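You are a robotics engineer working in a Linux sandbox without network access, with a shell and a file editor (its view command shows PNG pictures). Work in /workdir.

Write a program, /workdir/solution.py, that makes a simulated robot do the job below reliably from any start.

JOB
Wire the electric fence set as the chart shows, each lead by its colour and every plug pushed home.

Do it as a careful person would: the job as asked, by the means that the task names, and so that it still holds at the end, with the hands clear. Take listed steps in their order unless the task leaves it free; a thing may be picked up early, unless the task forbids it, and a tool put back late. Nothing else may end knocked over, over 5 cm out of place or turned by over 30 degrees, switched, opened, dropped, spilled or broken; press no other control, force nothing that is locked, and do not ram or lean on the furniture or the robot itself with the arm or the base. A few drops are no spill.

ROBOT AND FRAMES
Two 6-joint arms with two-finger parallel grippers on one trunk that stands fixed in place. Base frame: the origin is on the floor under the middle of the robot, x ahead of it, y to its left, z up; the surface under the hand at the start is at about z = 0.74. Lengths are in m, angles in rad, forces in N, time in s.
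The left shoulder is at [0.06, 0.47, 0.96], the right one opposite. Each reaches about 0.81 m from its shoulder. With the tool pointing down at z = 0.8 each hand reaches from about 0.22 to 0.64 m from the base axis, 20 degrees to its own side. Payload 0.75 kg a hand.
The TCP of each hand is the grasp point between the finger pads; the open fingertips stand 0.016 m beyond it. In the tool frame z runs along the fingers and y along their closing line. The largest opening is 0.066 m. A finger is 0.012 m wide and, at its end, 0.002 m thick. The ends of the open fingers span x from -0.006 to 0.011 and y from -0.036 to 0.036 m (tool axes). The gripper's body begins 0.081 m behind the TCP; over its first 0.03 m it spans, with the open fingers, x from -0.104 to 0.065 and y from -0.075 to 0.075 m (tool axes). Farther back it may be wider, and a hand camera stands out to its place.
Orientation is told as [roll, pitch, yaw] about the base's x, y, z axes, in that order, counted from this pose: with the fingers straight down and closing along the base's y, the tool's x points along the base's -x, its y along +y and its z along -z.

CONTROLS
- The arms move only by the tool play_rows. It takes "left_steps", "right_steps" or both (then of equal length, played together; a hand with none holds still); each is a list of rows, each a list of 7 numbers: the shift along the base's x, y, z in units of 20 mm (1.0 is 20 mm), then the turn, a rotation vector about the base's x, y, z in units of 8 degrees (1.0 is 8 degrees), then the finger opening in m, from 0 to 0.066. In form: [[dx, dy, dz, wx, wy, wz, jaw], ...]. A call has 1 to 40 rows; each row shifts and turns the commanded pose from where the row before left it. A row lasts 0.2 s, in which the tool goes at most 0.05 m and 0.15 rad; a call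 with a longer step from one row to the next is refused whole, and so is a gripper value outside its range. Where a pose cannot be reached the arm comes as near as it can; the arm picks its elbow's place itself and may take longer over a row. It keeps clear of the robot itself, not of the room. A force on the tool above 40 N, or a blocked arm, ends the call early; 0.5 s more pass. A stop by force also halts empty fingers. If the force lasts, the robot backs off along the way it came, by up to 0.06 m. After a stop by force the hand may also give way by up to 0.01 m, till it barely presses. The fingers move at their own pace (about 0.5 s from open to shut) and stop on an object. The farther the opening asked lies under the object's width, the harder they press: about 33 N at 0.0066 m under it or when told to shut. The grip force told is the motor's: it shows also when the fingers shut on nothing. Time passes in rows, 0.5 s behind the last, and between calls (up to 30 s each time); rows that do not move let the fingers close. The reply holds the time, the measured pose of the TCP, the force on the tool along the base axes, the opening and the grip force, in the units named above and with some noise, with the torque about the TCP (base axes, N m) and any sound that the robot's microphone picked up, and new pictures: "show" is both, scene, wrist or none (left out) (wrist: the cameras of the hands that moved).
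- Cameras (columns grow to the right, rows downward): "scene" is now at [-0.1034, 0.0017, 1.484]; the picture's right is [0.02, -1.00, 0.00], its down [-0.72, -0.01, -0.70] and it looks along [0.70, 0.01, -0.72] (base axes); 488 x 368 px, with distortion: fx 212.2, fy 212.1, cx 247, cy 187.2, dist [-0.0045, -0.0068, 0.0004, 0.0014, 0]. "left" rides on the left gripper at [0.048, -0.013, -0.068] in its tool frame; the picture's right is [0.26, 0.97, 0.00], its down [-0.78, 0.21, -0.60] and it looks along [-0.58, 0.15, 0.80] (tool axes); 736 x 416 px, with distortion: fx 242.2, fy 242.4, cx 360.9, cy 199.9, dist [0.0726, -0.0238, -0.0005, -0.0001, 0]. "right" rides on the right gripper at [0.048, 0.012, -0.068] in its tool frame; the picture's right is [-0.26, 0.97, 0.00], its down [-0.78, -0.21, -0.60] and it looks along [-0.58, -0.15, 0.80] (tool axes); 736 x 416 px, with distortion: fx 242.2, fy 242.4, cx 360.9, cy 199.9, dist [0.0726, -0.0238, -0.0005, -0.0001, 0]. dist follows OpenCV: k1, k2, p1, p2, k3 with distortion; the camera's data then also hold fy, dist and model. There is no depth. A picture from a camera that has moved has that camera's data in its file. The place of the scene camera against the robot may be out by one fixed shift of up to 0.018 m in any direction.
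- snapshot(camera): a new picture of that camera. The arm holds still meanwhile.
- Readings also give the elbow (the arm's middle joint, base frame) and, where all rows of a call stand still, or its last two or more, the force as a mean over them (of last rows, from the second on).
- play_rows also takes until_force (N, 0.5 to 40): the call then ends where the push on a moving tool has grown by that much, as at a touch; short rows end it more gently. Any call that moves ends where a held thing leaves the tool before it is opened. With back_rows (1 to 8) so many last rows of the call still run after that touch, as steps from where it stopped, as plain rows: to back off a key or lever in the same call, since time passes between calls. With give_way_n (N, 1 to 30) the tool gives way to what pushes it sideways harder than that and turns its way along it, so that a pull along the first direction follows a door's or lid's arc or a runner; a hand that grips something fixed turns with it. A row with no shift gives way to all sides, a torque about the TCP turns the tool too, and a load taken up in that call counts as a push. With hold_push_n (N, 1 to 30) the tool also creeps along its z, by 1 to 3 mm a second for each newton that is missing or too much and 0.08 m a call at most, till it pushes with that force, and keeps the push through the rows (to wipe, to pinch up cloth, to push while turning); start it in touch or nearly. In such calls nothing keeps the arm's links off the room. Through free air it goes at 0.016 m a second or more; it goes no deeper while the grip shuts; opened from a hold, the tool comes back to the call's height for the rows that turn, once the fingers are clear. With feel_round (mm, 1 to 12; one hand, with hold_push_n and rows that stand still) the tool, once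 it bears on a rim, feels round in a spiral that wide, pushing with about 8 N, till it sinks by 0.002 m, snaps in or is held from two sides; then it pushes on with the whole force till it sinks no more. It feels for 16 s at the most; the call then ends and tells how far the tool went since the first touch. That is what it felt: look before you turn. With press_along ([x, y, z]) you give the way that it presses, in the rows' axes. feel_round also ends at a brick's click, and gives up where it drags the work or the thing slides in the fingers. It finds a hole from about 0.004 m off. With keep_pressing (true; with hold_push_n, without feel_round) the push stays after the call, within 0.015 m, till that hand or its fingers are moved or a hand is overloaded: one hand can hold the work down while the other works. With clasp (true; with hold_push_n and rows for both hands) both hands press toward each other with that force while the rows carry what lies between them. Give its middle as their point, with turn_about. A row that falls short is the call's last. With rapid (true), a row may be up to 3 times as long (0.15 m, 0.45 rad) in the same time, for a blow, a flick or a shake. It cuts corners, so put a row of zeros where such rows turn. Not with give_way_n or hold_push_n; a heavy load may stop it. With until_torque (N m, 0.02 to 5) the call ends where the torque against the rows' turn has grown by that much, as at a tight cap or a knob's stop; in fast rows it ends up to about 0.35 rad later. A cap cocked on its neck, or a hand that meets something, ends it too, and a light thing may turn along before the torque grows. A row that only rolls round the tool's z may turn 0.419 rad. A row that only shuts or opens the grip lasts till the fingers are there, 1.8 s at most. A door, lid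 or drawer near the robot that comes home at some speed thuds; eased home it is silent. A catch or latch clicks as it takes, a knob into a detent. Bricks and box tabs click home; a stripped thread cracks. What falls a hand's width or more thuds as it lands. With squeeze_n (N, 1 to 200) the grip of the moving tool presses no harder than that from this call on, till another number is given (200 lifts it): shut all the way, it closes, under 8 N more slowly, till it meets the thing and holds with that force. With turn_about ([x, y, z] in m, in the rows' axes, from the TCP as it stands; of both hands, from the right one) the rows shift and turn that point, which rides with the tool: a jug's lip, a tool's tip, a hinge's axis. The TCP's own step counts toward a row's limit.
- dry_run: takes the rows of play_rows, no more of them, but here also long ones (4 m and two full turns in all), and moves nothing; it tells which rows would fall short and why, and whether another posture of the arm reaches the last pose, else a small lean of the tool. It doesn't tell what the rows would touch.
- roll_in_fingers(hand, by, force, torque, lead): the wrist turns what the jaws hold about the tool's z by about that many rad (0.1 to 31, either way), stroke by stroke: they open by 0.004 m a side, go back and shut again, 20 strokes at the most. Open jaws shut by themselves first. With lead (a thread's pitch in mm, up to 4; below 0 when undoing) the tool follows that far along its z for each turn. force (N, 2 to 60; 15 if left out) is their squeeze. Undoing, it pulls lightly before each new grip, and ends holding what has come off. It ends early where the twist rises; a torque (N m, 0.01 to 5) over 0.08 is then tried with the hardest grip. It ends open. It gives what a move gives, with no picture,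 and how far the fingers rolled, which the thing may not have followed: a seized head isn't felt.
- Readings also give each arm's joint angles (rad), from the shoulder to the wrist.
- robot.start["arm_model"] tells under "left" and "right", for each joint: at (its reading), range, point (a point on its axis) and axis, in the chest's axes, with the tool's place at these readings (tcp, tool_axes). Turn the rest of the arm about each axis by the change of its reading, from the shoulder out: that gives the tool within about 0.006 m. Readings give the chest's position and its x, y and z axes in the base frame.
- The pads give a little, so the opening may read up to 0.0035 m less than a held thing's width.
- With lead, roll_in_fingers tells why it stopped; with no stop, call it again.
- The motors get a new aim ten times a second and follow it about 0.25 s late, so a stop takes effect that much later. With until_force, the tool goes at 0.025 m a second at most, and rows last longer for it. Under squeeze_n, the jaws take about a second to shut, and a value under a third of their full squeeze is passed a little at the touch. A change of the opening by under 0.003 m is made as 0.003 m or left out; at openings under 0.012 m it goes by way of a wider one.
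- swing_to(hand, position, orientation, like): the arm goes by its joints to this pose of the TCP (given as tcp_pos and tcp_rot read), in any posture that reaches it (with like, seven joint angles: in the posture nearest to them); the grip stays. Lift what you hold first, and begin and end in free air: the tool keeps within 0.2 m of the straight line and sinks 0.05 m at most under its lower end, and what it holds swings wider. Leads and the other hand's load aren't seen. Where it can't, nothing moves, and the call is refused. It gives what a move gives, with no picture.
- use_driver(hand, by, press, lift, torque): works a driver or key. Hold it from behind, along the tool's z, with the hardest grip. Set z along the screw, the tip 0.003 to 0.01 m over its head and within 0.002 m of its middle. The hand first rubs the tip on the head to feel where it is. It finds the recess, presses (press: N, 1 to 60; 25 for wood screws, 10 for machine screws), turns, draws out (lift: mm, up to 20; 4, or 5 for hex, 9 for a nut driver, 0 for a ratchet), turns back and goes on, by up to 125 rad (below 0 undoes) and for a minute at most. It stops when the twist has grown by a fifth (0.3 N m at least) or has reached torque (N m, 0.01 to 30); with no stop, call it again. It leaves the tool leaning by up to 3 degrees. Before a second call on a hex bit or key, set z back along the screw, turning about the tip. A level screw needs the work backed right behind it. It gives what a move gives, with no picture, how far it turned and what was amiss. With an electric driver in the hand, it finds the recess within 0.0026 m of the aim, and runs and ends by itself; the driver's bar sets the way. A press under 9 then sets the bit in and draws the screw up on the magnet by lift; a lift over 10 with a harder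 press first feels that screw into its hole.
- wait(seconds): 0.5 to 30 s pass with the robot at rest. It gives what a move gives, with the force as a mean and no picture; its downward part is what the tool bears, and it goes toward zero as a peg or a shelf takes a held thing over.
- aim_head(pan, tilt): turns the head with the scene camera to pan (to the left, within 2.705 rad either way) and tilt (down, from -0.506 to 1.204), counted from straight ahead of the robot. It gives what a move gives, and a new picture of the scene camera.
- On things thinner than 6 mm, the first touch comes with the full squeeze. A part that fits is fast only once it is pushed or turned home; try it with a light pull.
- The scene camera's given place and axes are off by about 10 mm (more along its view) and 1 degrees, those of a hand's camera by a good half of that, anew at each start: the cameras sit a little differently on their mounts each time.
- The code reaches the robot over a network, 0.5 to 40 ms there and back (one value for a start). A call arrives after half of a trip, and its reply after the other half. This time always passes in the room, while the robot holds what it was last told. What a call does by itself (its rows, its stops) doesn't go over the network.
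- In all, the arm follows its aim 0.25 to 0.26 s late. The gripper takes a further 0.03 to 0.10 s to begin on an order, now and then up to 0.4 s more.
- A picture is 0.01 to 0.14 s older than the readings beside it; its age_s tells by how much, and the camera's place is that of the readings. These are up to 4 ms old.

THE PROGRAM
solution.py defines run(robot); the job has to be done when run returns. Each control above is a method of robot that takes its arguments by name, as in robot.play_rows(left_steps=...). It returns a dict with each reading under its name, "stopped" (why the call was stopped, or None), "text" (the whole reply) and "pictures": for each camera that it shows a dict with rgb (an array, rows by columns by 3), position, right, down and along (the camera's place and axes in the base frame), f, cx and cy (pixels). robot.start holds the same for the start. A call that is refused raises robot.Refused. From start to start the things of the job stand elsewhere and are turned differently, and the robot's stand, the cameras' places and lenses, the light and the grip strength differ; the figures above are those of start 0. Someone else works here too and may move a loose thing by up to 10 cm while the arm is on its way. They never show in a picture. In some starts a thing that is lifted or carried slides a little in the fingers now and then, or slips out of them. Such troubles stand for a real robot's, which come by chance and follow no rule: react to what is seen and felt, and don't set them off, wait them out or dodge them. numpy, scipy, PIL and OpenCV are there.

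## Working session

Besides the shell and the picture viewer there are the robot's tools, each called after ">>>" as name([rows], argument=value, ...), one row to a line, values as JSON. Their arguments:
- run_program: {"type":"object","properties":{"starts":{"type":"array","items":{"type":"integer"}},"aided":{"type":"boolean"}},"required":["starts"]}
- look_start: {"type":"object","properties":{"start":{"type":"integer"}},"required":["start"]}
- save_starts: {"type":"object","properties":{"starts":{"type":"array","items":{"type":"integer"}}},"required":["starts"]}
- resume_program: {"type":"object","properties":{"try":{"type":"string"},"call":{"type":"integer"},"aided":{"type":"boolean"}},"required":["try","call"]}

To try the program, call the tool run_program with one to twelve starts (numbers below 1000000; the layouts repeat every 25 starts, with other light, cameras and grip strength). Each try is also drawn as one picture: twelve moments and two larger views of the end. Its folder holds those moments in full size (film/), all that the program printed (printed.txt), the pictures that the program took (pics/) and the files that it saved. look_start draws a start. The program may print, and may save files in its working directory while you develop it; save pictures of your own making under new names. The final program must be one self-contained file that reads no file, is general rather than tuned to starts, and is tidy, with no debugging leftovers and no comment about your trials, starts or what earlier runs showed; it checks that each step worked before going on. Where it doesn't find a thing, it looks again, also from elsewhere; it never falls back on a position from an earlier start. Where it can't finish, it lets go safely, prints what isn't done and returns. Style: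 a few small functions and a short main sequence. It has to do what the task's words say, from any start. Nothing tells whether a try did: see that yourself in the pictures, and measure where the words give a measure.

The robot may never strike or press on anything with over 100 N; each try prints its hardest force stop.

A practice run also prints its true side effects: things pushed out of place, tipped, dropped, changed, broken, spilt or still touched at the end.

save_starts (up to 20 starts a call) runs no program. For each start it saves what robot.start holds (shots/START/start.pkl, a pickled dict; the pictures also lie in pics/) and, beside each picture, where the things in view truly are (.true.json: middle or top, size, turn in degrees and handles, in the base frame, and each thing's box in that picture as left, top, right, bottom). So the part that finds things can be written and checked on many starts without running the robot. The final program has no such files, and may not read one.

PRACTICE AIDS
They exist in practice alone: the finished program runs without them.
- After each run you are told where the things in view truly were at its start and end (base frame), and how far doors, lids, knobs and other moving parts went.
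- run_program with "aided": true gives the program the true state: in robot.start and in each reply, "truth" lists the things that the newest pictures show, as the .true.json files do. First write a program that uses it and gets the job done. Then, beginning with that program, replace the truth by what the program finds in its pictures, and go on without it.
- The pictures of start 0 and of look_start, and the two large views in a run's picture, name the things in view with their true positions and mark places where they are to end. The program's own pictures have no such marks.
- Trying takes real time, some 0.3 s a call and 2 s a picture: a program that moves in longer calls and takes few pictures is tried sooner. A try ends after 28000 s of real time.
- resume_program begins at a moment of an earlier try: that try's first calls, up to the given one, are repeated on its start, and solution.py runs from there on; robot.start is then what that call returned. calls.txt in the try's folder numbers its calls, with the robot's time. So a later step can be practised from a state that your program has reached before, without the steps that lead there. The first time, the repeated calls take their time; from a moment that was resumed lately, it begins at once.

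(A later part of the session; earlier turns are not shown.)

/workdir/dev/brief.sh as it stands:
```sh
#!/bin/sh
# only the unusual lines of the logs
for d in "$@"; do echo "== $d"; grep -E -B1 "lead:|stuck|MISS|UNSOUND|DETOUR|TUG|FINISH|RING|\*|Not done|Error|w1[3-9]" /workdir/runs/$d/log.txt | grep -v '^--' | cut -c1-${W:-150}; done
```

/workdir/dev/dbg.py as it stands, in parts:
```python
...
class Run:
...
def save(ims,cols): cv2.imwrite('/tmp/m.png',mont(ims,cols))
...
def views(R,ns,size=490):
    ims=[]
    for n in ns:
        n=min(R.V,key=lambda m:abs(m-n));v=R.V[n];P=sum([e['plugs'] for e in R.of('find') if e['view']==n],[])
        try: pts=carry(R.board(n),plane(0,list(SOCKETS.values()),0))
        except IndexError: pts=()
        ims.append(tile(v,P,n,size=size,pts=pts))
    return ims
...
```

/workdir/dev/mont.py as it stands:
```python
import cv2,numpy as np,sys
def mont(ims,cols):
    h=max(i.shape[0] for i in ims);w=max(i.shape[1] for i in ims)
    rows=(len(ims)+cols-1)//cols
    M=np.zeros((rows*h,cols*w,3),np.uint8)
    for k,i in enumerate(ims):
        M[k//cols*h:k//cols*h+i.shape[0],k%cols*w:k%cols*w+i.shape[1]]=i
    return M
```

>>> run_program(starts=[32,35,38,39,40,42,43,45,46,48,49,58])

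```text
start 32: the program ran to its end; ended at 1276 s after 796 calls; force stops 1, the hardest at 40 N; side effects: none; picture: runs/026_start32/film.png
truly, at the start (base frame, m): yellow lead middle [0.349, 0.301, 0.743]; yellow plug middle [0.45, 0.295, 0.746], turned -121.0 degrees; yellow plug middle [0.402, 0.214, 0.746], turned -121.0 degrees; black lead middle [0.403, 0.399, 0.743]; black plug middle [0.485, 0.459, 0.746], turned -81.0 degrees; black plug middle [0.499, 0.366, 0.746], turned -81.0 degrees; red lead middle [0.341, 0.033, 0.744]; red plug middle [0.443, 0.057, 0.747], turned -103.0 degrees; red plug middle [0.419, -0.034, 0.746], turned -104.0 degrees; blue lead middle [0.387, 0.045, 0.743]; blue plug middle [0.472, 0.1, 0.746], turned -87.0 degrees; blue plug middle [0.485, 0.003, 0.746], turned -86.0 degrees; green lead middle [0.291, -0.07, 0.742]; green plug middle [0.371, 0.153, 0.746], turned -71.0 degrees; green plug middle [0.491, -0.197, 0.746], turned -71.0 degrees
truly, at the end (base frame, m): yellow lead middle [0.515, 0.435, 0.77]; yellow plug middle [0.535, 0.349, 0.793], turned -87.0 degrees; yellow plug middle [0.535, 0.48, 0.792], turned -90.0 degrees; black lead middle [0.489, 0.195, 0.768]; black plug middle [0.535, 0.17, 0.793], turned -90.0 degrees; black plug middle [0.535, 0.279, 0.792], turned -88.0 degrees; red lead middle [0.45, -0.018, 0.792]; red plug middle [0.537, 0.05, 0.792], turned -90.0 degrees; red plug middle [0.538, -0.055, 0.792], turned -90.0 degrees; blue lead middle [0.458, -0.176, 0.77]; blue plug middle [0.538, -0.22, 0.792], turned -90.0 degrees; blue plug middle [0.538, -0.115, 0.792], turned -89.0 degrees; green lead middle [0.406, -0.042, 0.757]; green plug middle [0.538,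 0.11, 0.792], turned -90.0 degrees; green plug middle [0.538, -0.28, 0.792], turned -91.0 degrees; tall standard middle [0.525, -0.721, 0.826], turned -90.0 degrees
wired 10

start 35: the program ran to its end; ended at 1139 s after 731 calls; force stops 0; side effects: none; picture: runs/026_start35/film.png
truly, at the start (base frame, m): yellow lead middle [0.327, 0.123, 0.743]; yellow plug middle [0.411, 0.179, 0.746], turned -84.0 degrees; yellow plug middle [0.421, 0.086, 0.746], turned -84.0 degrees; black lead middle [0.362, 0.322, 0.743]; black plug middle [0.452, 0.37, 0.746], turned -90.0 degrees; black plug middle [0.452, 0.275, 0.746], turned -90.0 degrees; red lead middle [0.296, -0.209, 0.744]; red plug middle [0.35, -0.124, 0.747], turned -60.0 degrees; red plug middle [0.4, -0.197, 0.746], turned -58.0 degrees; blue lead middle [0.334, -0.15, 0.743]; blue plug middle [0.389, -0.063, 0.746], turned -60.0 degrees; blue plug middle [0.439, -0.143, 0.746], turned -60.0 degrees; green lead middle [0.239, -0.166, 0.742]; green plug middle [0.38, 0.024, 0.746], turned -88.0 degrees; green plug middle [0.393, -0.346, 0.746], turned -88.0 degrees
truly, at the end (base frame, m): yellow lead middle [0.418, 0.291, 0.79]; yellow plug middle [0.485, 0.201, 0.792], turned -94.0 degrees; yellow plug middle [0.485, 0.33, 0.793], turned -91.0 degrees; black lead middle [0.41, 0.06, 0.774]; black plug middle [0.485, 0.02, 0.793], turned -90.0 degrees; black plug middle [0.485, 0.13, 0.792], turned -88.0 degrees; red lead middle [0.398, -0.156, 0.773]; red plug middle [0.488, -0.1, 0.792], turned -90.0 degrees; red plug middle [0.487, -0.205, 0.792], turned -90.0 degrees; blue lead middle [0.443, -0.349, 0.768]; blue plug middle [0.486, -0.37, 0.792], turned -90.0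 degrees; blue plug middle [0.487, -0.265, 0.792], turned -89.0 degrees; green lead middle [0.347, -0.238, 0.757]; green plug middle [0.487, -0.04, 0.792], turned -90.0 degrees; green plug middle [0.488, -0.43, 0.792], turned -90.0 degrees
wired 10

start 38: the program ran to its end; ended at 1043 s after 677 calls; force stops 0; side effects: none; picture: runs/026_start38/film.png
truly, at the start (base frame, m): yellow lead middle [0.314, 0.092, 0.742]; yellow plug middle [0.414, 0.108, 0.746], turned -109.0 degrees; yellow plug middle [0.384, 0.019, 0.746], turned -109.0 degrees; black lead middle [0.4, 0.289, 0.743]; black plug middle [0.487, 0.342, 0.746], turned -86.0 degrees; black plug middle [0.493, 0.248, 0.746], turned -86.0 degrees; red lead middle [0.355, -0.125, 0.744]; red plug middle [0.444, -0.071, 0.746], turned -86.0 degrees; red plug middle [0.451, -0.165, 0.746], turned -86.0 degrees; blue lead middle [0.381, -0.055, 0.743]; blue plug middle [0.477, -0.016, 0.746], turned -95.0 degrees; blue plug middle [0.47, -0.11, 0.746], turned -95.0 degrees; green lead middle [0.378, -0.143, 0.744]; green plug middle [0.464, 0.031, 0.746], turned -84.0 degrees; green plug middle [0.5, -0.338, 0.746], turned -84.0 degrees
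truly, at the end (base frame, m): yellow lead middle [0.484, 0.325, 0.782]; yellow plug middle [0.535, 0.25, 0.793], turned -90.0 degrees; yellow plug middle [0.535, 0.38, 0.792], turned -90.0 degrees; black lead middle [0.467, 0.102, 0.771]; black plug middle [0.536, 0.07, 0.792], turned -90.0 degrees; black plug middle [0.535, 0.18, 0.792], turned -88.0 degrees; red lead middle [0.452, -0.104, 0.766]; red plug middle [0.537, -0.05, 0.792], turned -90.0 degrees; red plug middle [0.538, -0.155, 0.792], turned -90.0 degrees; blue lead middle [0.473, -0.281, 0.767]; blue plug middle [0.538, -0.32, 0.792], turned -91.0 degrees; blue plug middle [0.538, -0.215, 0.792], turned -89.0 degrees; green lead middle [0.431, -0.171, 0.756]; green plug middle [0.538, 0.01, 0.792], turned -90.0 degrees; green plug middle [0.537, -0.38, 0.792], turned -91.0 degrees; tall standard middle [0.525, -0.821, 0.826], turned -90.0 degrees
wired 10

start 39: the program ran to its end; ended at 1302 s after 828 calls; force stops 1, the hardest at 40 N; side effects: none; picture: runs/026_start39/film.png
truly, at the start (base frame, m): yellow lead middle [0.376, 0.125, 0.743]; yellow plug middle [0.477, 0.141, 0.746], turned -108.0 degrees; yellow plug middle [0.447, 0.052, 0.746], turned -108.0 degrees; black lead middle [0.382, 0.339, 0.743]; black plug middle [0.481, 0.362, 0.746], turned -104.0 degrees; black plug middle [0.458, 0.271, 0.746], turned -104.0 degrees; red lead middle [0.283, -0.128, 0.744]; red plug middle [0.378, -0.147, 0.747], turned -128.0 degrees; red plug middle [0.347, -0.206, 0.746], turned -117.0 degrees; blue lead middle [0.353, -0.126, 0.743]; blue plug middle [0.409, -0.038, 0.746], turned -61.0 degrees; blue plug middle [0.457, -0.121, 0.746], turned -59.0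 degrees; green lead middle [0.285, -0.092, 0.743]; green plug middle [0.428, 0.1, 0.747], turned -88.0 degrees; green plug middle [0.428, -0.269, 0.746], turned -87.0 degrees
truly, at the end (base frame, m): yellow lead middle [0.46, 0.27, 0.776]; yellow plug middle [0.536, 0.2, 0.792], turned -91.0 degrees; yellow plug middle [0.535, 0.33, 0.793], turned -89.0 degrees; black lead middle [0.501, 0.042, 0.769]; black plug middle [0.536, 0.02, 0.792], turned -89.0 degrees; black plug middle [0.535, 0.129, 0.792], turned -88.0 degrees; red lead middle [0.454, -0.17, 0.781]; red plug middle [0.538, -0.1, 0.792], turned -90.0 degrees; red plug middle [0.538, -0.205, 0.792], turned -90.0 degrees; blue lead middle [0.49, -0.352, 0.77]; blue plug middle [0.537, -0.37, 0.792], turned -91.0 degrees; blue plug middle [0.538, -0.265, 0.792], turned -89.0 degrees; green lead middle [0.416, -0.214, 0.759]; green plug middle [0.537, -0.04, 0.792], turned -90.0 degrees; green plug middle [0.538, -0.43, 0.792], turned -90.0 degrees
wired 10

start 40: the program ran to its end; ended at 1298 s after 812 calls; force stops 4, the hardest at 51 N; side effects: none; picture: runs/026_start40/film.png
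truly, at the start (base frame, m): yellow lead middle [0.299, 0.282, 0.743]; yellow plug middle [0.4, 0.279, 0.746], turned -119.0 degrees; yellow plug middle [0.355, 0.197, 0.746], turned -119.0 degrees; black lead middle [0.338, 0.492, 0.743]; black plug middle [0.44, 0.488, 0.746], turned -120.0 degrees; black plug middle [0.393, 0.406, 0.746], turned -120.0 degrees; red lead middle [0.325, -0.105, 0.743]; red plug middle [0.419, -0.062, 0.746], turned -93.0 degrees; red plug middle [0.415, -0.156, 0.746], turned -93.0 degrees; blue lead middle [0.324, 0.104, 0.743]; blue plug middle [0.428, 0.109, 0.746], turned -114.0 degrees; blue plug middle [0.39, 0.023, 0.746], turned -114.0 degrees; green lead middle [0.243, -0.022, 0.742]; green plug middle [0.408, 0.148, 0.746], turned -96.0 degrees; green plug middle [0.372, -0.221, 0.746], turned -96.0 degrees
truly, at the end (base frame, m): yellow lead middle [0.45, 0.442, 0.767]; yellow plug middle [0.486, 0.35, 0.792], turned -91.0 degrees; yellow plug middle [0.486, 0.48, 0.792], turned -91.0 degrees; black lead middle [0.434, 0.192, 0.78]; black plug middle [0.486, 0.17, 0.792], turned -90.0 degrees; black plug middle [0.485, 0.279, 0.792], turned -88.0 degrees; red lead middle [0.447, 0.029, 0.771]; red plug middle [0.487, -0.055, 0.792], turned -91.0 degrees; red plug middle [0.488, 0.05, 0.792], turned -90.0 degrees; blue lead middle [0.418, -0.187, 0.771]; blue plug middle [0.488, -0.22, 0.792], turned -90.0 degrees; blue plug middle [0.487, -0.115, 0.792], turned -89.0 degrees; green lead middle [0.348, -0.09, 0.757]; green plug middle [0.488, 0.11, 0.792], turned -90.0 degrees; green plug middle [0.488, -0.28, 0.792], turned -90.0 degrees; tall standard middle [0.475, -0.721, 0.826], turned -90.0 degrees
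wired 10

start 42: the program ran to its end; ended at 1055 s after 691 calls; force stops 1, the hardest at 40 N; side effects: none; picture: runs/026_start42/film.png
truly, at the start (base frame, m): yellow lead middle [0.336, 0.14, 0.743]; yellow plug middle [0.438, 0.147, 0.746], turned -114.0 degrees; yellow plug middle [0.4, 0.06, 0.746], turned -114.0 degrees; black lead middle [0.289, 0.31, 0.743]; black plug middle [0.39, 0.299, 0.746], turned -124.0 degrees; black plug middle [0.338, 0.221, 0.746], turned -124.0 degrees; red lead middle [0.372, -0.283, 0.743]; red plug middle [0.444, -0.208, 0.746], turned -71.0 degrees; red plug middle [0.475, -0.296, 0.746], turned -71.0 degrees; blue lead middle [0.386, -0.109, 0.743]; blue plug middle [0.474, -0.055, 0.746], turned -85.0 degrees; blue plug middle [0.482, -0.148, 0.746], turned -85.0 degrees; green lead middle [0.296, -0.232, 0.742]; green plug middle [0.382, -0.011, 0.746], turned -73.0 degrees; green plug middle [0.492, -0.364, 0.746], turned -73.0 degrees
truly, at the end (base frame, m): yellow lead middle [0.477, 0.289, 0.771]; yellow plug middle [0.536, 0.2, 0.792], turned -91.0 degrees; yellow plug middle [0.534, 0.33, 0.793], turned -90.0 degrees; black lead middle [0.502, 0.043, 0.77]; black plug middle [0.535, 0.02, 0.793], turned -88.0 degrees; black plug middle [0.535, 0.13, 0.792], turned -88.0 degrees; red lead middle [0.487, -0.137, 0.792]; red plug middle [0.537, -0.205, 0.792], turned -90.0 degrees; red plug middle [0.538, -0.1, 0.792], turned -90.0 degrees; blue lead middle [0.508, -0.351, 0.769]; blue plug middle [0.538, -0.37, 0.792], turned -89.0 degrees; blue plug middle [0.538, -0.265, 0.792], turned -89.0 degrees; green lead middle [0.397, -0.238, 0.758]; green plug middle [0.538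, -0.04, 0.792], turned -90.0 degrees; green plug middle [0.537, -0.43, 0.792], turned -90.0 degrees
wired 10

start 43: the program ran to its end; ended at 2062 s after 1072 calls; force stops 6, the hardest at 48 N; side effects: none; picture: runs/026_start43/film.png
truly, at the start (base frame, m): yellow lead middle [0.256, 0.183, 0.743]; yellow plug middle [0.35, 0.214, 0.747], turned -101.0 degrees; yellow plug middle [0.338, 0.114, 0.746], turned -106.0 degrees; black lead middle [0.27, 0.257, 0.744]; black plug middle [0.325, 0.339, 0.746], turned -63.0 degrees; black plug middle [0.375, 0.259, 0.746], turned -64.0 degrees; red lead middle [0.266, -0.21, 0.743]; red plug middle [0.364, -0.178, 0.746], turned -99.0 degrees; red plug middle [0.35, -0.271, 0.746], turned -99.0 degrees; blue lead middle [0.293, -0.091, 0.743]; blue plug middle [0.377, -0.03, 0.746], turned -81.0 degrees; blue plug middle [0.392, -0.123, 0.746], turned -81.0 degrees; green lead middle [0.24, -0.161, 0.742]; green plug middle [0.397, 0.016, 0.746], turned -93.0 degrees; green plug middle [0.377, -0.354, 0.746], turned -93.0 degrees
truly, at the end (base frame, m): yellow lead middle [0.36, 0.315, 0.774]; yellow plug middle [0.435, 0.251, 0.792], turned -92.0 degrees; yellow plug middle [0.435, 0.38, 0.793], turned -89.0 degrees; black lead middle [0.241, 0.33, 0.747]; black plug middle [0.325, 0.335, 0.748], turned 112.0 degrees; black plug middle [0.314, 0.301, 0.748], turned 47.0 degrees; red lead middle [0.386, -0.082, 0.764]; red plug middle [0.437, -0.155, 0.792], turned -90.0 degrees; red plug middle [0.438, -0.05, 0.792], turned -90.0 degrees; blue lead middle [0.386, -0.296, 0.768]; blue plug middle [0.437, -0.32, 0.792], turned -90.0 degrees; blue plug middle [0.438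, -0.215, 0.792], turned -89.0 degrees; green lead middle [0.296, -0.19, 0.757]; green plug middle [0.436, 0.01, 0.792], turned -90.0 degrees; green plug middle [0.437, -0.38, 0.792], turned -90.0 degrees; tall standard middle [0.425, -0.821, 0.826], turned -90.0 degrees
wired 8

start 45: the program ran to its end; ended at 1046 s after 672 calls; force stops 0; side effects: none; picture: runs/026_start45/film.png
truly, at the start (base frame, m): yellow lead middle [0.347, 0.084, 0.743]; yellow plug middle [0.448, 0.085, 0.746], turned -117.0 degrees; yellow plug middle [0.406, 0.001, 0.746], turned -117.0 degrees; black lead middle [0.313, 0.212, 0.743]; black plug middle [0.386, 0.284, 0.746], turned -73.0 degrees; black plug middle [0.413, 0.194, 0.746], turned -73.0 degrees; red lead middle [0.323, -0.28, 0.743]; red plug middle [0.425, -0.259, 0.746], turned -106.0 degrees; red plug middle [0.399, -0.35, 0.746], turned -106.0 degrees; blue lead middle [0.393, -0.166, 0.743]; blue plug middle [0.466, -0.092, 0.746], turned -72.0 degrees; blue plug middle [0.495, -0.181, 0.746], turned -72.0 degrees; green lead middle [0.296, -0.227, 0.742]; green plug middle [0.456, -0.052, 0.746], turned -94.0 degrees; green plug middle [0.43, -0.422, 0.746], turned -94.0 degrees
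truly, at the end (base frame, m): yellow lead middle [0.477, 0.239, 0.771]; yellow plug middle [0.536, 0.15, 0.792], turned -91.0 degrees; yellow plug middle [0.535, 0.28, 0.793], turned -89.0 degrees; black lead middle [0.5, -0.009, 0.783]; black plug middle [0.535, -0.03, 0.793], turned -89.0 degrees; black plug middle [0.536, 0.08, 0.792], turned -89.0 degrees; red lead middle [0.496, -0.173, 0.767]; red plug middle [0.538, -0.255, 0.792], turned -91.0 degrees; red plug middle [0.538, -0.15, 0.792], turned -90.0 degrees; blue lead middle [0.467, -0.386, 0.771]; blue plug middle [0.538, -0.42, 0.792], turned -90.0 degrees; blue plug middle [0.537, -0.315, 0.792], turned -89.0 degrees; green lead middle [0.396, -0.288, 0.756]; green plug middle [0.538, -0.09, 0.792], turned -90.0 degrees; green plug middle [0.538, -0.48, 0.792], turned -90.0 degrees
wired 10

start 46: the program ran to its end; ended at 1555 s after 972 calls; force stops 0; side effects: none; picture: runs/026_start46/film.png
truly, at the start (base frame, m): yellow lead middle [0.317, 0.189, 0.743]; yellow plug middle [0.424, 0.189, 0.746], turned -118.0 degrees; yellow plug middle [0.365, 0.1, 0.746], turned -120.0 degrees; black lead middle [0.343, 0.353, 0.743]; black plug middle [0.443, 0.372, 0.746], turned -107.0 degrees; black plug middle [0.415, 0.282, 0.746], turned -107.0 degrees; red lead middle [0.278, -0.179, 0.744]; red plug middle [0.377, -0.13, 0.746], turned -84.0 degrees; red plug middle [0.363, -0.212, 0.747], turned -79.0 degrees; blue lead middle [0.297, -0.059, 0.743]; blue plug middle [0.368, 0.017, 0.746], turned -70.0 degrees; blue plug middle [0.4, -0.071, 0.746], turned -70.0 degrees; green lead middle [0.257, -0.053, 0.743]; green plug middle [0.388, 0.147, 0.747],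 turned -81.0 degrees; green plug middle [0.427, -0.221, 0.746], turned -82.0 degrees
truly, at the end (base frame, m): yellow lead middle [0.414, 0.318, 0.772]; yellow plug middle [0.486, 0.25, 0.792], turned -92.0 degrees; yellow plug middle [0.485, 0.38, 0.792], turned -90.0 degrees; black lead middle [0.454, 0.096, 0.769]; black plug middle [0.485, 0.07, 0.793], turned -90.0 degrees; black plug middle [0.486, 0.18, 0.792], turned -89.0 degrees; red lead middle [0.416, -0.13, 0.777]; red plug middle [0.488, -0.05, 0.792], turned -89.0 degrees; red plug middle [0.487, -0.155, 0.792], turned -90.0 degrees; blue lead middle [0.427, -0.232, 0.78]; blue plug middle [0.488, -0.32, 0.792], turned -91.0 degrees; blue plug middle [0.487, -0.215, 0.792], turned -90.0 degrees; green lead middle [0.384, -0.237, 0.772]; green plug middle [0.487, -0.38, 0.792], turned -91.0 degrees; tall standard middle [0.475, -0.821, 0.826], turned -90.0 degrees
wired 10

start 48: the program ran to its end; ended at 1144 s after 742 calls; force stops 0; side effects: none; picture: runs/026_start48/film.png
truly, at the start (base frame, m): yellow lead middle [0.345, 0.109, 0.742]; yellow plug middle [0.446, 0.116, 0.746], turned -113.0 degrees; yellow plug middle [0.409, 0.03, 0.747], turned -113.0 degrees; black lead middle [0.365, 0.243, 0.743]; black plug middle [0.423, 0.327, 0.746], turned -62.0 degrees; black plug middle [0.467, 0.244, 0.746], turned -62.0 degrees; red lead middle [0.319, -0.14, 0.742]; red plug middle [0.406, -0.084, 0.746], turned -84.0 degrees; red plug middle [0.416, -0.178, 0.746], turned -84.0 degrees; blue lead middle [0.402, -0.143, 0.746]; blue plug middle [0.487, -0.081, 0.747], turned -82.0 degrees; blue plug middle [0.499, -0.174, 0.746], turned -82.0 degrees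; green lead middle [0.397, -0.172, 0.743]; green plug middle [0.496, 0.028, 0.746], turned -92.0 degrees; green plug middle [0.484, -0.342, 0.746], turned -92.0 degrees
truly, at the end (base frame, m): yellow lead middle [0.478, 0.339, 0.771]; yellow plug middle [0.535, 0.25, 0.792], turned -91.0 degrees; yellow plug middle [0.535, 0.38, 0.793], turned -90.0 degrees; black lead middle [0.5, 0.095, 0.768]; black plug middle [0.535, 0.07, 0.793], turned -90.0 degrees; black plug middle [0.535, 0.18, 0.792], turned -88.0 degrees; red lead middle [0.452, -0.098, 0.765]; red plug middle [0.537, -0.05, 0.792], turned -90.0 degrees; red plug middle [0.538, -0.155, 0.792], turned -90.0 degrees; blue lead middle [0.461, -0.254, 0.776]; blue plug middle [0.538, -0.32, 0.792], turned -91.0 degrees; blue plug middle [0.538, -0.215, 0.792], turned -89.0 degrees; green lead middle [0.435, -0.21, 0.758]; green plug middle [0.538, 0.01, 0.792], turned -90.0 degrees; green plug middle [0.537, -0.38, 0.792], turned -90.0 degrees; tall standard middle [0.525, -0.821, 0.826], turned -90.0 degrees
wired 10

start 49: the program ran to its end; ended at 1323 s after 859 calls; force stops 0; side effects: none; picture: runs/026_start49/film.png
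truly, at the start (base frame, m): yellow lead middle [0.339, 0.095, 0.743]; yellow plug middle [0.436, 0.126, 0.746], turned -100.0 degrees; yellow plug middle [0.42, 0.033, 0.746], turned -100.0 degrees; black lead middle [0.365, 0.212, 0.743]; black plug middle [0.449, 0.269, 0.746], turned -83.0 degrees; black plug middle [0.46, 0.176, 0.746], turned -83.0 degrees; red lead middle [0.332, -0.196, 0.743]; red plug middle [0.415, -0.154, 0.746], turned -96.0 degrees; red plug middle [0.433, -0.241, 0.746], turned -92.0 degrees; blue lead middle [0.369, -0.189, 0.744]; blue plug middle [0.428, -0.101, 0.747], turned -60.0 degrees; blue plug middle [0.472, -0.185, 0.746], turned -59.0 degrees; green lead middle [0.305, -0.247, 0.742]; green plug middle [0.453, -0.062, 0.746], turned -90.0 degrees; green plug middle [0.453, -0.432, 0.746], turned -90.0 degrees
truly, at the end (base frame, m): yellow lead middle [0.465, 0.235, 0.771]; yellow plug middle [0.535, 0.15, 0.792], turned -92.0 degrees; yellow plug middle [0.536, 0.28, 0.792], turned -91.0 degrees; black lead middle [0.512, -0.006, 0.795]; black plug middle [0.534, -0.03, 0.793], turned 82.0 degrees; black plug middle [0.536, 0.08, 0.792], turned -89.0 degrees; red lead middle [0.449, -0.199, 0.77]; red plug middle [0.538, -0.15, 0.792], turned -90.0 degrees; red plug middle [0.537, -0.255, 0.792], turned -90.0 degrees; blue lead middle [0.473, -0.39, 0.77]; blue plug middle [0.538, -0.42, 0.792], turned -90.0 degrees; blue plug middle [0.538, -0.315, 0.792], turned -89.0 degrees; green lead middle [0.396, -0.286, 0.757]; green plug middle [0.538, -0.09, 0.792], turned -90.0 degrees; green plug middle [0.538, -0.48, 0.792], turned -90.0 degrees
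wired 10

start 58: the program ran to its end; ended at 1253 s after 799 calls; force stops 0; side effects: none; picture: runs/026_start58/film.png
truly, at the start (base frame, m): yellow lead middle [0.305, 0.049, 0.743]; yellow plug middle [0.403, 0.079, 0.746], turned -100.0 degrees; yellow plug middle [0.386, -0.013, 0.746], turned -99.0 degrees; black lead middle [0.315, 0.206, 0.743]; black plug middle [0.41, 0.244, 0.746], turned -96.0 degrees; black plug middle [0.401, 0.15, 0.746], turned -96.0 degrees; red lead middle [0.368, -0.167, 0.744]; red plug middle [0.46, -0.118, 0.746], turned -89.0 degrees; red plug middle [0.462, -0.212, 0.746], turned -89.0 degrees; blue lead middle [0.389, -0.119, 0.743]; blue plug middle [0.476, -0.061, 0.746], turned -83.0 degrees; blue plug middle [0.487, -0.155, 0.746], turned -83.0 degrees; green lead middle [0.292, -0.142, 0.743]; green plug middle [0.439, 0.043, 0.746], turned -90.0 degrees; green plug middle [0.44, -0.327, 0.746], turned -89.0 degrees
truly, at the end (base frame, m): yellow lead middle [0.51, 0.289, 0.767]; yellow plug middle [0.535, 0.2, 0.792], turned -92.0 degrees; yellow plug middle [0.536, 0.33, 0.792], turned -89.0 degrees; black lead middle [0.497, 0.046, 0.768]; black plug middle [0.535, 0.02, 0.793], turned -90.0 degrees; black plug middle [0.536, 0.13, 0.792], turned -89.0 degrees; red lead middle [0.448, -0.145, 0.79]; red plug middle [0.538, -0.1, 0.792], turned -90.0 degrees; red plug middle [0.538, -0.205, 0.792], turned -90.0 degrees; blue lead middle [0.456, -0.329, 0.775]; blue plug middle [0.538, -0.37, 0.792], turned -90.0 degrees; blue plug middle [0.537, -0.265, 0.792], turned -89.0 degrees; green lead middle [0.393, -0.231, 0.756]; green plug middle [0.538, -0.04, 0.792], turned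 -89.0 degrees; green plug middle [0.537, -0.43, 0.792], turned -90.0 degrees
wired 10
```

```bash
cd /workdir; grep -v "^[0-9|]*    OK" runs/026_start43/log.txt | cut -c1-150 | head -130
```

```text
21|44 survey right [438.1 14.6 3.4] mount [1.1 4.3 -6.4]
41|96 survey left [442.9 9.5 -4.5] mount [-7.9 5.9 8.1]
45|110 yellow (-99 205 -11) (-110 105 -16)
53|125   grasp l (-98 205 -12) t30 w11.8 dz0.2
88|172    battery CHARGE [-5.2 -0.7 13.3] 31 r0 touch 2:2.6 2:2.2 [1.1 -1.2]
103|194    stuck bore [0.8 0.2] 4:1.2 6:2.5 7:2.6 8:3.7 | 6:4.9 8:5.6 10:6.2 12:6.7 14:6.3 0:6.5 [-0.5 0.9] F32
106|197   grasp AGAIN w11.8 dz0.5
117|211 yellow (-115 120 -46)
117|211   DETOUR l grip [-6 0 13] [  0. -15.   0.] to (-100 170 0)
125|224   grasp l (-115 120 -47) t15 w11.8 dz-2.1
143|249 yellow (-93 163 -13)
151|261   grasp l (-92 163 -13) t30 w12.2 dz0.8
190|315    panel OUT [-5.0 -0.6 13.5] 30 r0 touch 2:1.8 2:2.4 [0.5 -1.6]
207|342 black (-122 342 39) (-78 267 -35)
207|342   DETOUR l grip [-6 0 15] [ 20. -15.  -3.] to (-100 189 -0)
black lead: something is in the way of the fingers
221|365 black (-121 342 39) (-76 261 -35)
221|365   DETOUR l grip [-6 0 15] [ 20. -15.  -3.] to (-100 188 -0)
black lead: something is in the way of the fingers
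231|381    *  assed its limit at 48 N 
234|388 black (-120 342 43) (-74 262 -42)
234|388   TUG (-74 262 -42)
black lead: the fingers did not close on the plug
249|410 black (-111 340 67) (-79 266 -38)
249|410   DETOUR l grip [-6 0 15] [ 20. -15.  -3.] to (-100 189 -0)
black lead: something is in the way of the fingers
259|425    *  assed its limit at 47 N 
262|433 black (-109 339 69) (-76 265 -37)
262|433   DETOUR l grip [-6 0 15] [ 20. -15.  -3.] to (-100 189 -0)
black lead: something is in the way of the fingers
276|457 black (-109 338 68) (-77 261 -40)
276|457   TUG (-77 261 -40)
285|471   grasp cord w2.1 dz-0.8
290|478   tug done
293|484 black (-135 296 -45) (-130 319 28)
black lead: the plug is not where it was
299|510 black (-134 296 -46) (-129 320 29)
black lead: the plug is not where it was
307|537 black (-134 296 -44) (-130 320 27)
307|537   TUG (-134 296 -44)
black lead: a pose is out of reach
320|558 black (-134 296 -44) (-130 319 28)
black lead: the plug is not where it was
328|586 black (-135 296 -45) (-130 319 29)
black lead: the plug is not where it was
334|611 black (-135 296 -45) (-130 319 28)
black lead: the plug is not where it was
344|641 black (-135 296 -46) (-126 322 23)
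344|641   TUG (-135 296 -46)
black lead: a pose is out of reach
359|664 black (-134 296 -46) (-130 319 29)
black lead: the plug is not where it was
367|692 black (-133 295 -44) (-130 319 28)
black lead: the plug is not where it was
373|718 black (-135 295 -46) (-127 321 24)
373|718   TUG (-135 295 -46)
black lead: a pose is out of reach
386|738 black (-134 295 -46) (-129 318 28)
black lead: the plug is not where it was
394|766 black (-134 295 -44) (-130 319 29)
black lead: the plug is not where it was
400|791 black (-135 296 -45) (-130 319 29)
400|791   TUG (-135 296 -45)
black lead: a pose is out of reach
413|812 black (-134 296 -45) (-129 319 28)
black lead: the plug is not where it was
421|844 red (-101 -280 -9) (-87 -186 -7)
429|857   grasp r (-88 -187 -9) t30 w11.8 dz1.1
460|897    arrester IN [-5.5 0.5 13.5] 31 r0 touch 2:1.0 2:0.8 [-0.7 -1.3]
476|920 red (-115 -277 -43)
485|934   grasp r (-115 -278 -44) t30 w11.8 dz1.0
517|976    energizer FENCE [-6.0 0.4 13.4] 31 r0 touch 2:0.6 2:0.7 [2.1 -0.2]
536|1001 blue (-65 -135 9) (-74 -41 9)
blue lead: something is in the way of the fingers
550|1025 blue (-56 -142 2) (-74 -41 9)
blue lead: something is in the way of the fingers
564|1048 blue (-56 -134 8) (-74 -41 8)
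564|1048   TUG (-56 -134 8)
573|1061   grasp cord w2.2 dz1.4
578|1068   tug done
581|1072 blue (-117 -143 10) (-118 -52 12)
589|1084   grasp r (-116 -142 9) t30 w11.8 dz1.3
622|1126    arrester OUT [-4.6 0.5 13.3] 31 r0 touch 2:1.4 2:2.0 [0.2 -1.0]
638|1150 blue (-133 -85 59)
646|1165   grasp r (-133 -84 59) t25 w11.8 dz0.8
680|1208    tester FENCE [-6.3 0.4 13.1] 26 r0 touch 2:1.1 2:0.8 [-0.0 -1.8]
699|1243 green (-75 -363 -4) (-53 6 -4)
710|1266   grasp l (-54 6 -3) t30 w11.8 dz-1.6
green lead: a cord holds the hand back
722|1293 green (-75 -364 -4) (-72 7 -6)
733|1316   grasp l (-73 7 -6) t30 w11.8 dz-2.1
768|1358    energizer GROUND [-11.3 -0.6 13.0] 30 r0 touch 2:3.0 2:2.4 [0.5 -1.1]
778|1373    *  assed its limit at 40 N 
779|1374    stuck bore [0.3 1.1] 4:0.5 6:4.6 | 6:7.9 8:9.1 10:9.1 12:9.2 14:9.2 0:9.5 [-0.0 0.2] F29
782|1376   grasp AGAIN w11.8 dz3.1
787|1382    *  assed its limit at 40 N 
788|1383    *  assed its limit at 40 N 
789|1384    *  assed its limit at 44 N 
790|1385    stuck  6:10.9 8:10.6 10:11.5 12:11.9 14:12.4 16:12.2 18:20.7 0:21.0 [-0.0 -0.0] F30
793|1388   grasp AGAIN w11.8 dz0.5
803|1406 green (-75 -363 -4)
811|1422   grasp r (-73 -363 -4) t30 w12.0 dz4.4
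855|1484    tester GROUND [-2.5 0.6 15.4] 32 r0 touch 2:0.6 2:0.3 [0.3 -2.1]
866|1499    stuck bore [-0.5 2.3] 4:1.8 6:5.2 | 6:7.8 8:7.8 10:7.9 12:8.6 14:8.5 0:9.1 [0.9 0.1] F31
869|1502   grasp AGAIN w11.8 dz-1.0
891|1545 black (-135 297 -46) (-130 319 29)
black lead: the plug is not where it was
897|1571 black (-135 296 -45) (-130 319 28)
black lead: the plug is not where it was
903|1597 black (-134 296 -45) (-130 320 29)
903|1597   TUG (-134 296 -45)
black lead: a pose is out of reach
917|1619 black (-135 296 -45) (-130 320 28)
black lead: the plug is not where it was
925|1648 black (-133 295 -45) (-129 320 28)
black lead: the plug is not where it was
931|1673 black (-135 296 -45) (-130 319 27)
931|1673   TUG (-135 296 -45)
black lead: a pose is out of reach
944|1694 black (-134 296 -45) (-130 319 29)
black lead: the plug is not where it was
950|1719 black (-135 296 -45) (-130 319 29)
black lead: the plug is not where it was
956|1745 black (-135 296 -45) (-130 319 28)
956|1745   TUG (-135 296 -45)
black lead: a pose is out of reach
969|1765 black (-135 296 -45) (-130 319 29)
black lead: the plug is not where it was
975|1791 black (-135 296 -46) (-129 319 29)
black lead: the plug is not where it was
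```

```bash
cd /workdir; W=140 sh dev/brief.sh 026_start40
```

```text
== 026_start40
44|109 yellow (-144 90 -29) (-98 173 -28)
44|109   DETOUR l grip [-6 0 13] [  0. -15.   0.] to (-100 227 -0)
135|251 yellow (-150 113 -64)
143|271    *  assed its limit at 51 N 
yellow lead: stopped in row 2 (left hand): the force on the tool passed its limit at 51 N (the readings are from after the stop); the comman
460|761    energizer FENCE [-8.0 0.3 13.6] 31 r30 touch 2:1.8 2:1.6 [0.5 -1.2]
466|771    MISS [0 0] 4:-0.5 6:-0.5 [-4.2 -2.4]
483|796 blue (-111 -83 -24) (-73 3 -22)
483|796   DETOUR l grip [-6 0 13] [  0. -15.   0.] to (-100 -140 0)
550|902    arrester OUT [-4.8 0.1 13.5] 30 r0 touch 2:0.7 2:0.4 [0.6 -2.0]
556|912    MISS [-0 0] 4:0.4 6:0.3 [-2.4 -3.9]
568|931    *  assed its limit at 40 N 
569|932    stuck bore [1.2 -3.3] 4:0.2 6:1.0 7:3.4 8:6.5 | 6:8.2 8:8.8 10:9.2 12:8.5 14:8.8 0:8.6 [-0.3 -0.5] F40
572|935   grasp AGAIN w11.9 dz-1.6
577|940    *  assed its limit at 42 N 
579|943    *  assed its limit at 45 N 
580|944    stuck  6:11.0 8:11.0 10:11.3 12:11.1 14:10.8 16:11.9 18:11.8 0:11.4 [0.5 -0.0] F41
583|947   grasp AGAIN w12.0 dz-0.6
590|954    stuck  6:11.7 8:12.7 10:13.6 12:14.2 14:14.3 16:17.6 0:17.3 [-0.8 0.5] F39
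650|1045    tester FENCE [-3.0 0.1 13.1] 29 r0 touch 2:0.2 2:-0.3 [0.1 -2.7]
655|1054    MISS [0 0] 4:0.1 6:0.7 [-4.5 0.2]
774|1231    tester GROUND [-5.2 0.3 15.1] 31 r0 touch 2:1.6 2:1.0 [-0.8 -2.7]
780|1241    MISS [0 0] 4:0.0 6:0.2 [-5.3 1.0]
```

```bash
cd /workdir/dev; python3 - <<'E'
from dbg import *
R=Run('26_start43');print([n for n in R.V if 200<n<325])
save(views(R,[207,210,221,224,234,237,249,276,279,293,296,310]),3)
for e in R.L:
    if e['k']=='move' and (210<e['n']<218 or 226<e['n']<234 or 308<e['n']<320):
        print(e['n'],e['side'],'tgt',e['target'][:3,3]*1e3,'got',e['tool'][:3,3]*1e3,'q',np.round(e['q'],2).tolist(),'w%.1f'%(e['w']*1e3))
E
```

```text
[207, 210, 221, 224, 234, 236, 249, 252, 262, 265, 276, 278, 293, 296, 299, 302, 305, 307, 309, 320, 323]
211 left tgt [360.6 281.  791. ] got [362.7 279.3 792.5] q [0.78, 0.3, 2.29, -0.95, 0.47, 0.88] w1.6
212 left tgt [360.6 281.  779. ] got [360.  281.8 778.7] q [0.78, 0.34, 2.3, -1.02, 0.44, 0.96] w1.6
213 left tgt [360.6 281.  777. ] got [361.6 280.6 776.5] q [0.78, 0.35, 2.29, -1.04, 0.44, 0.98] w1.6
214 left tgt [360.6 281.  776. ] got [360.3 280.5 775.8] q [0.78, 0.35, 2.3, -1.04, 0.44, 0.97] w1.6
216 left tgt [360.6 281.  761. ] got [363.7 279.9 770.2] q [0.78, 0.37, 2.3, -1.14, 0.43, 1.07] w20.6
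227 left tgt [362.6 275.5 777. ] got [362.1 275.7 776.9] q [0.78, 0.35, 2.28, -1.01, 0.45, 0.96] w3.0
228 left tgt [362.6 275.5 776. ] got [363.5 274.7 776.3] q [0.78, 0.36, 2.27, -1.02, 0.45, 0.96] w1.9
230 left tgt [362.6 275.5 761. ] got [364.  273.3 770.5] q [0.79, 0.38, 2.28, -1.11, 0.44, 1.06] w20.8
232 left tgt [362.3 276.5 875. ] got [359.4 276.6 877. ] q [0.8, 0.06, 2.22, -0.65, 0.71, 0.52] w25.8
233 left tgt [292.9 351.5 910. ] got [291.9 351.  913.3] q [0.61, -0.33, 2.44, -0.27, 0.83, 0.79] w25.8
310 left tgt [245.2 361.6 875. ] got [245.9 361.6 874.8] q [0.55, -0.25, 2.5, -0.05, 0.9, 0.3] w26.1
311 left tgt [245.2 361.6 815. ] got [246.3 360.9 814.4] q [0.55, -0.05, 2.58, -0.06, 0.62, 0.31] w26.1
312 left tgt [227.9 366.7 786. ] got [229.7 366.1 785.9] q [0.57, 0.03, 2.66, -0.06, 0.45, 0.33] w2.2
313 left tgt [227.9 366.7 774. ] got [228.1 366.5 774.2] q [0.57, 0.08, 2.67, -0.06, 0.39, 0.34] w2.2
317 left tgt [217.  366.  809.9] got [211.4 369.5 807.1] q [0.61, -0.1, 2.69, -0.06, 0.58, 0.37] w26.2
318 left tgt [211.4 369.5 875. ] got [207.2 372.1 874.5] q [0.61, -0.37, 2.6, -0.05, 0.94, 0.36] w26.2
319 left tgt [279.6 305.2 910. ] got [276.2 306.1 911. ] q [0.8, -0.26, 2.39, -0.3, 0.85, 0.99] w26.2
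```

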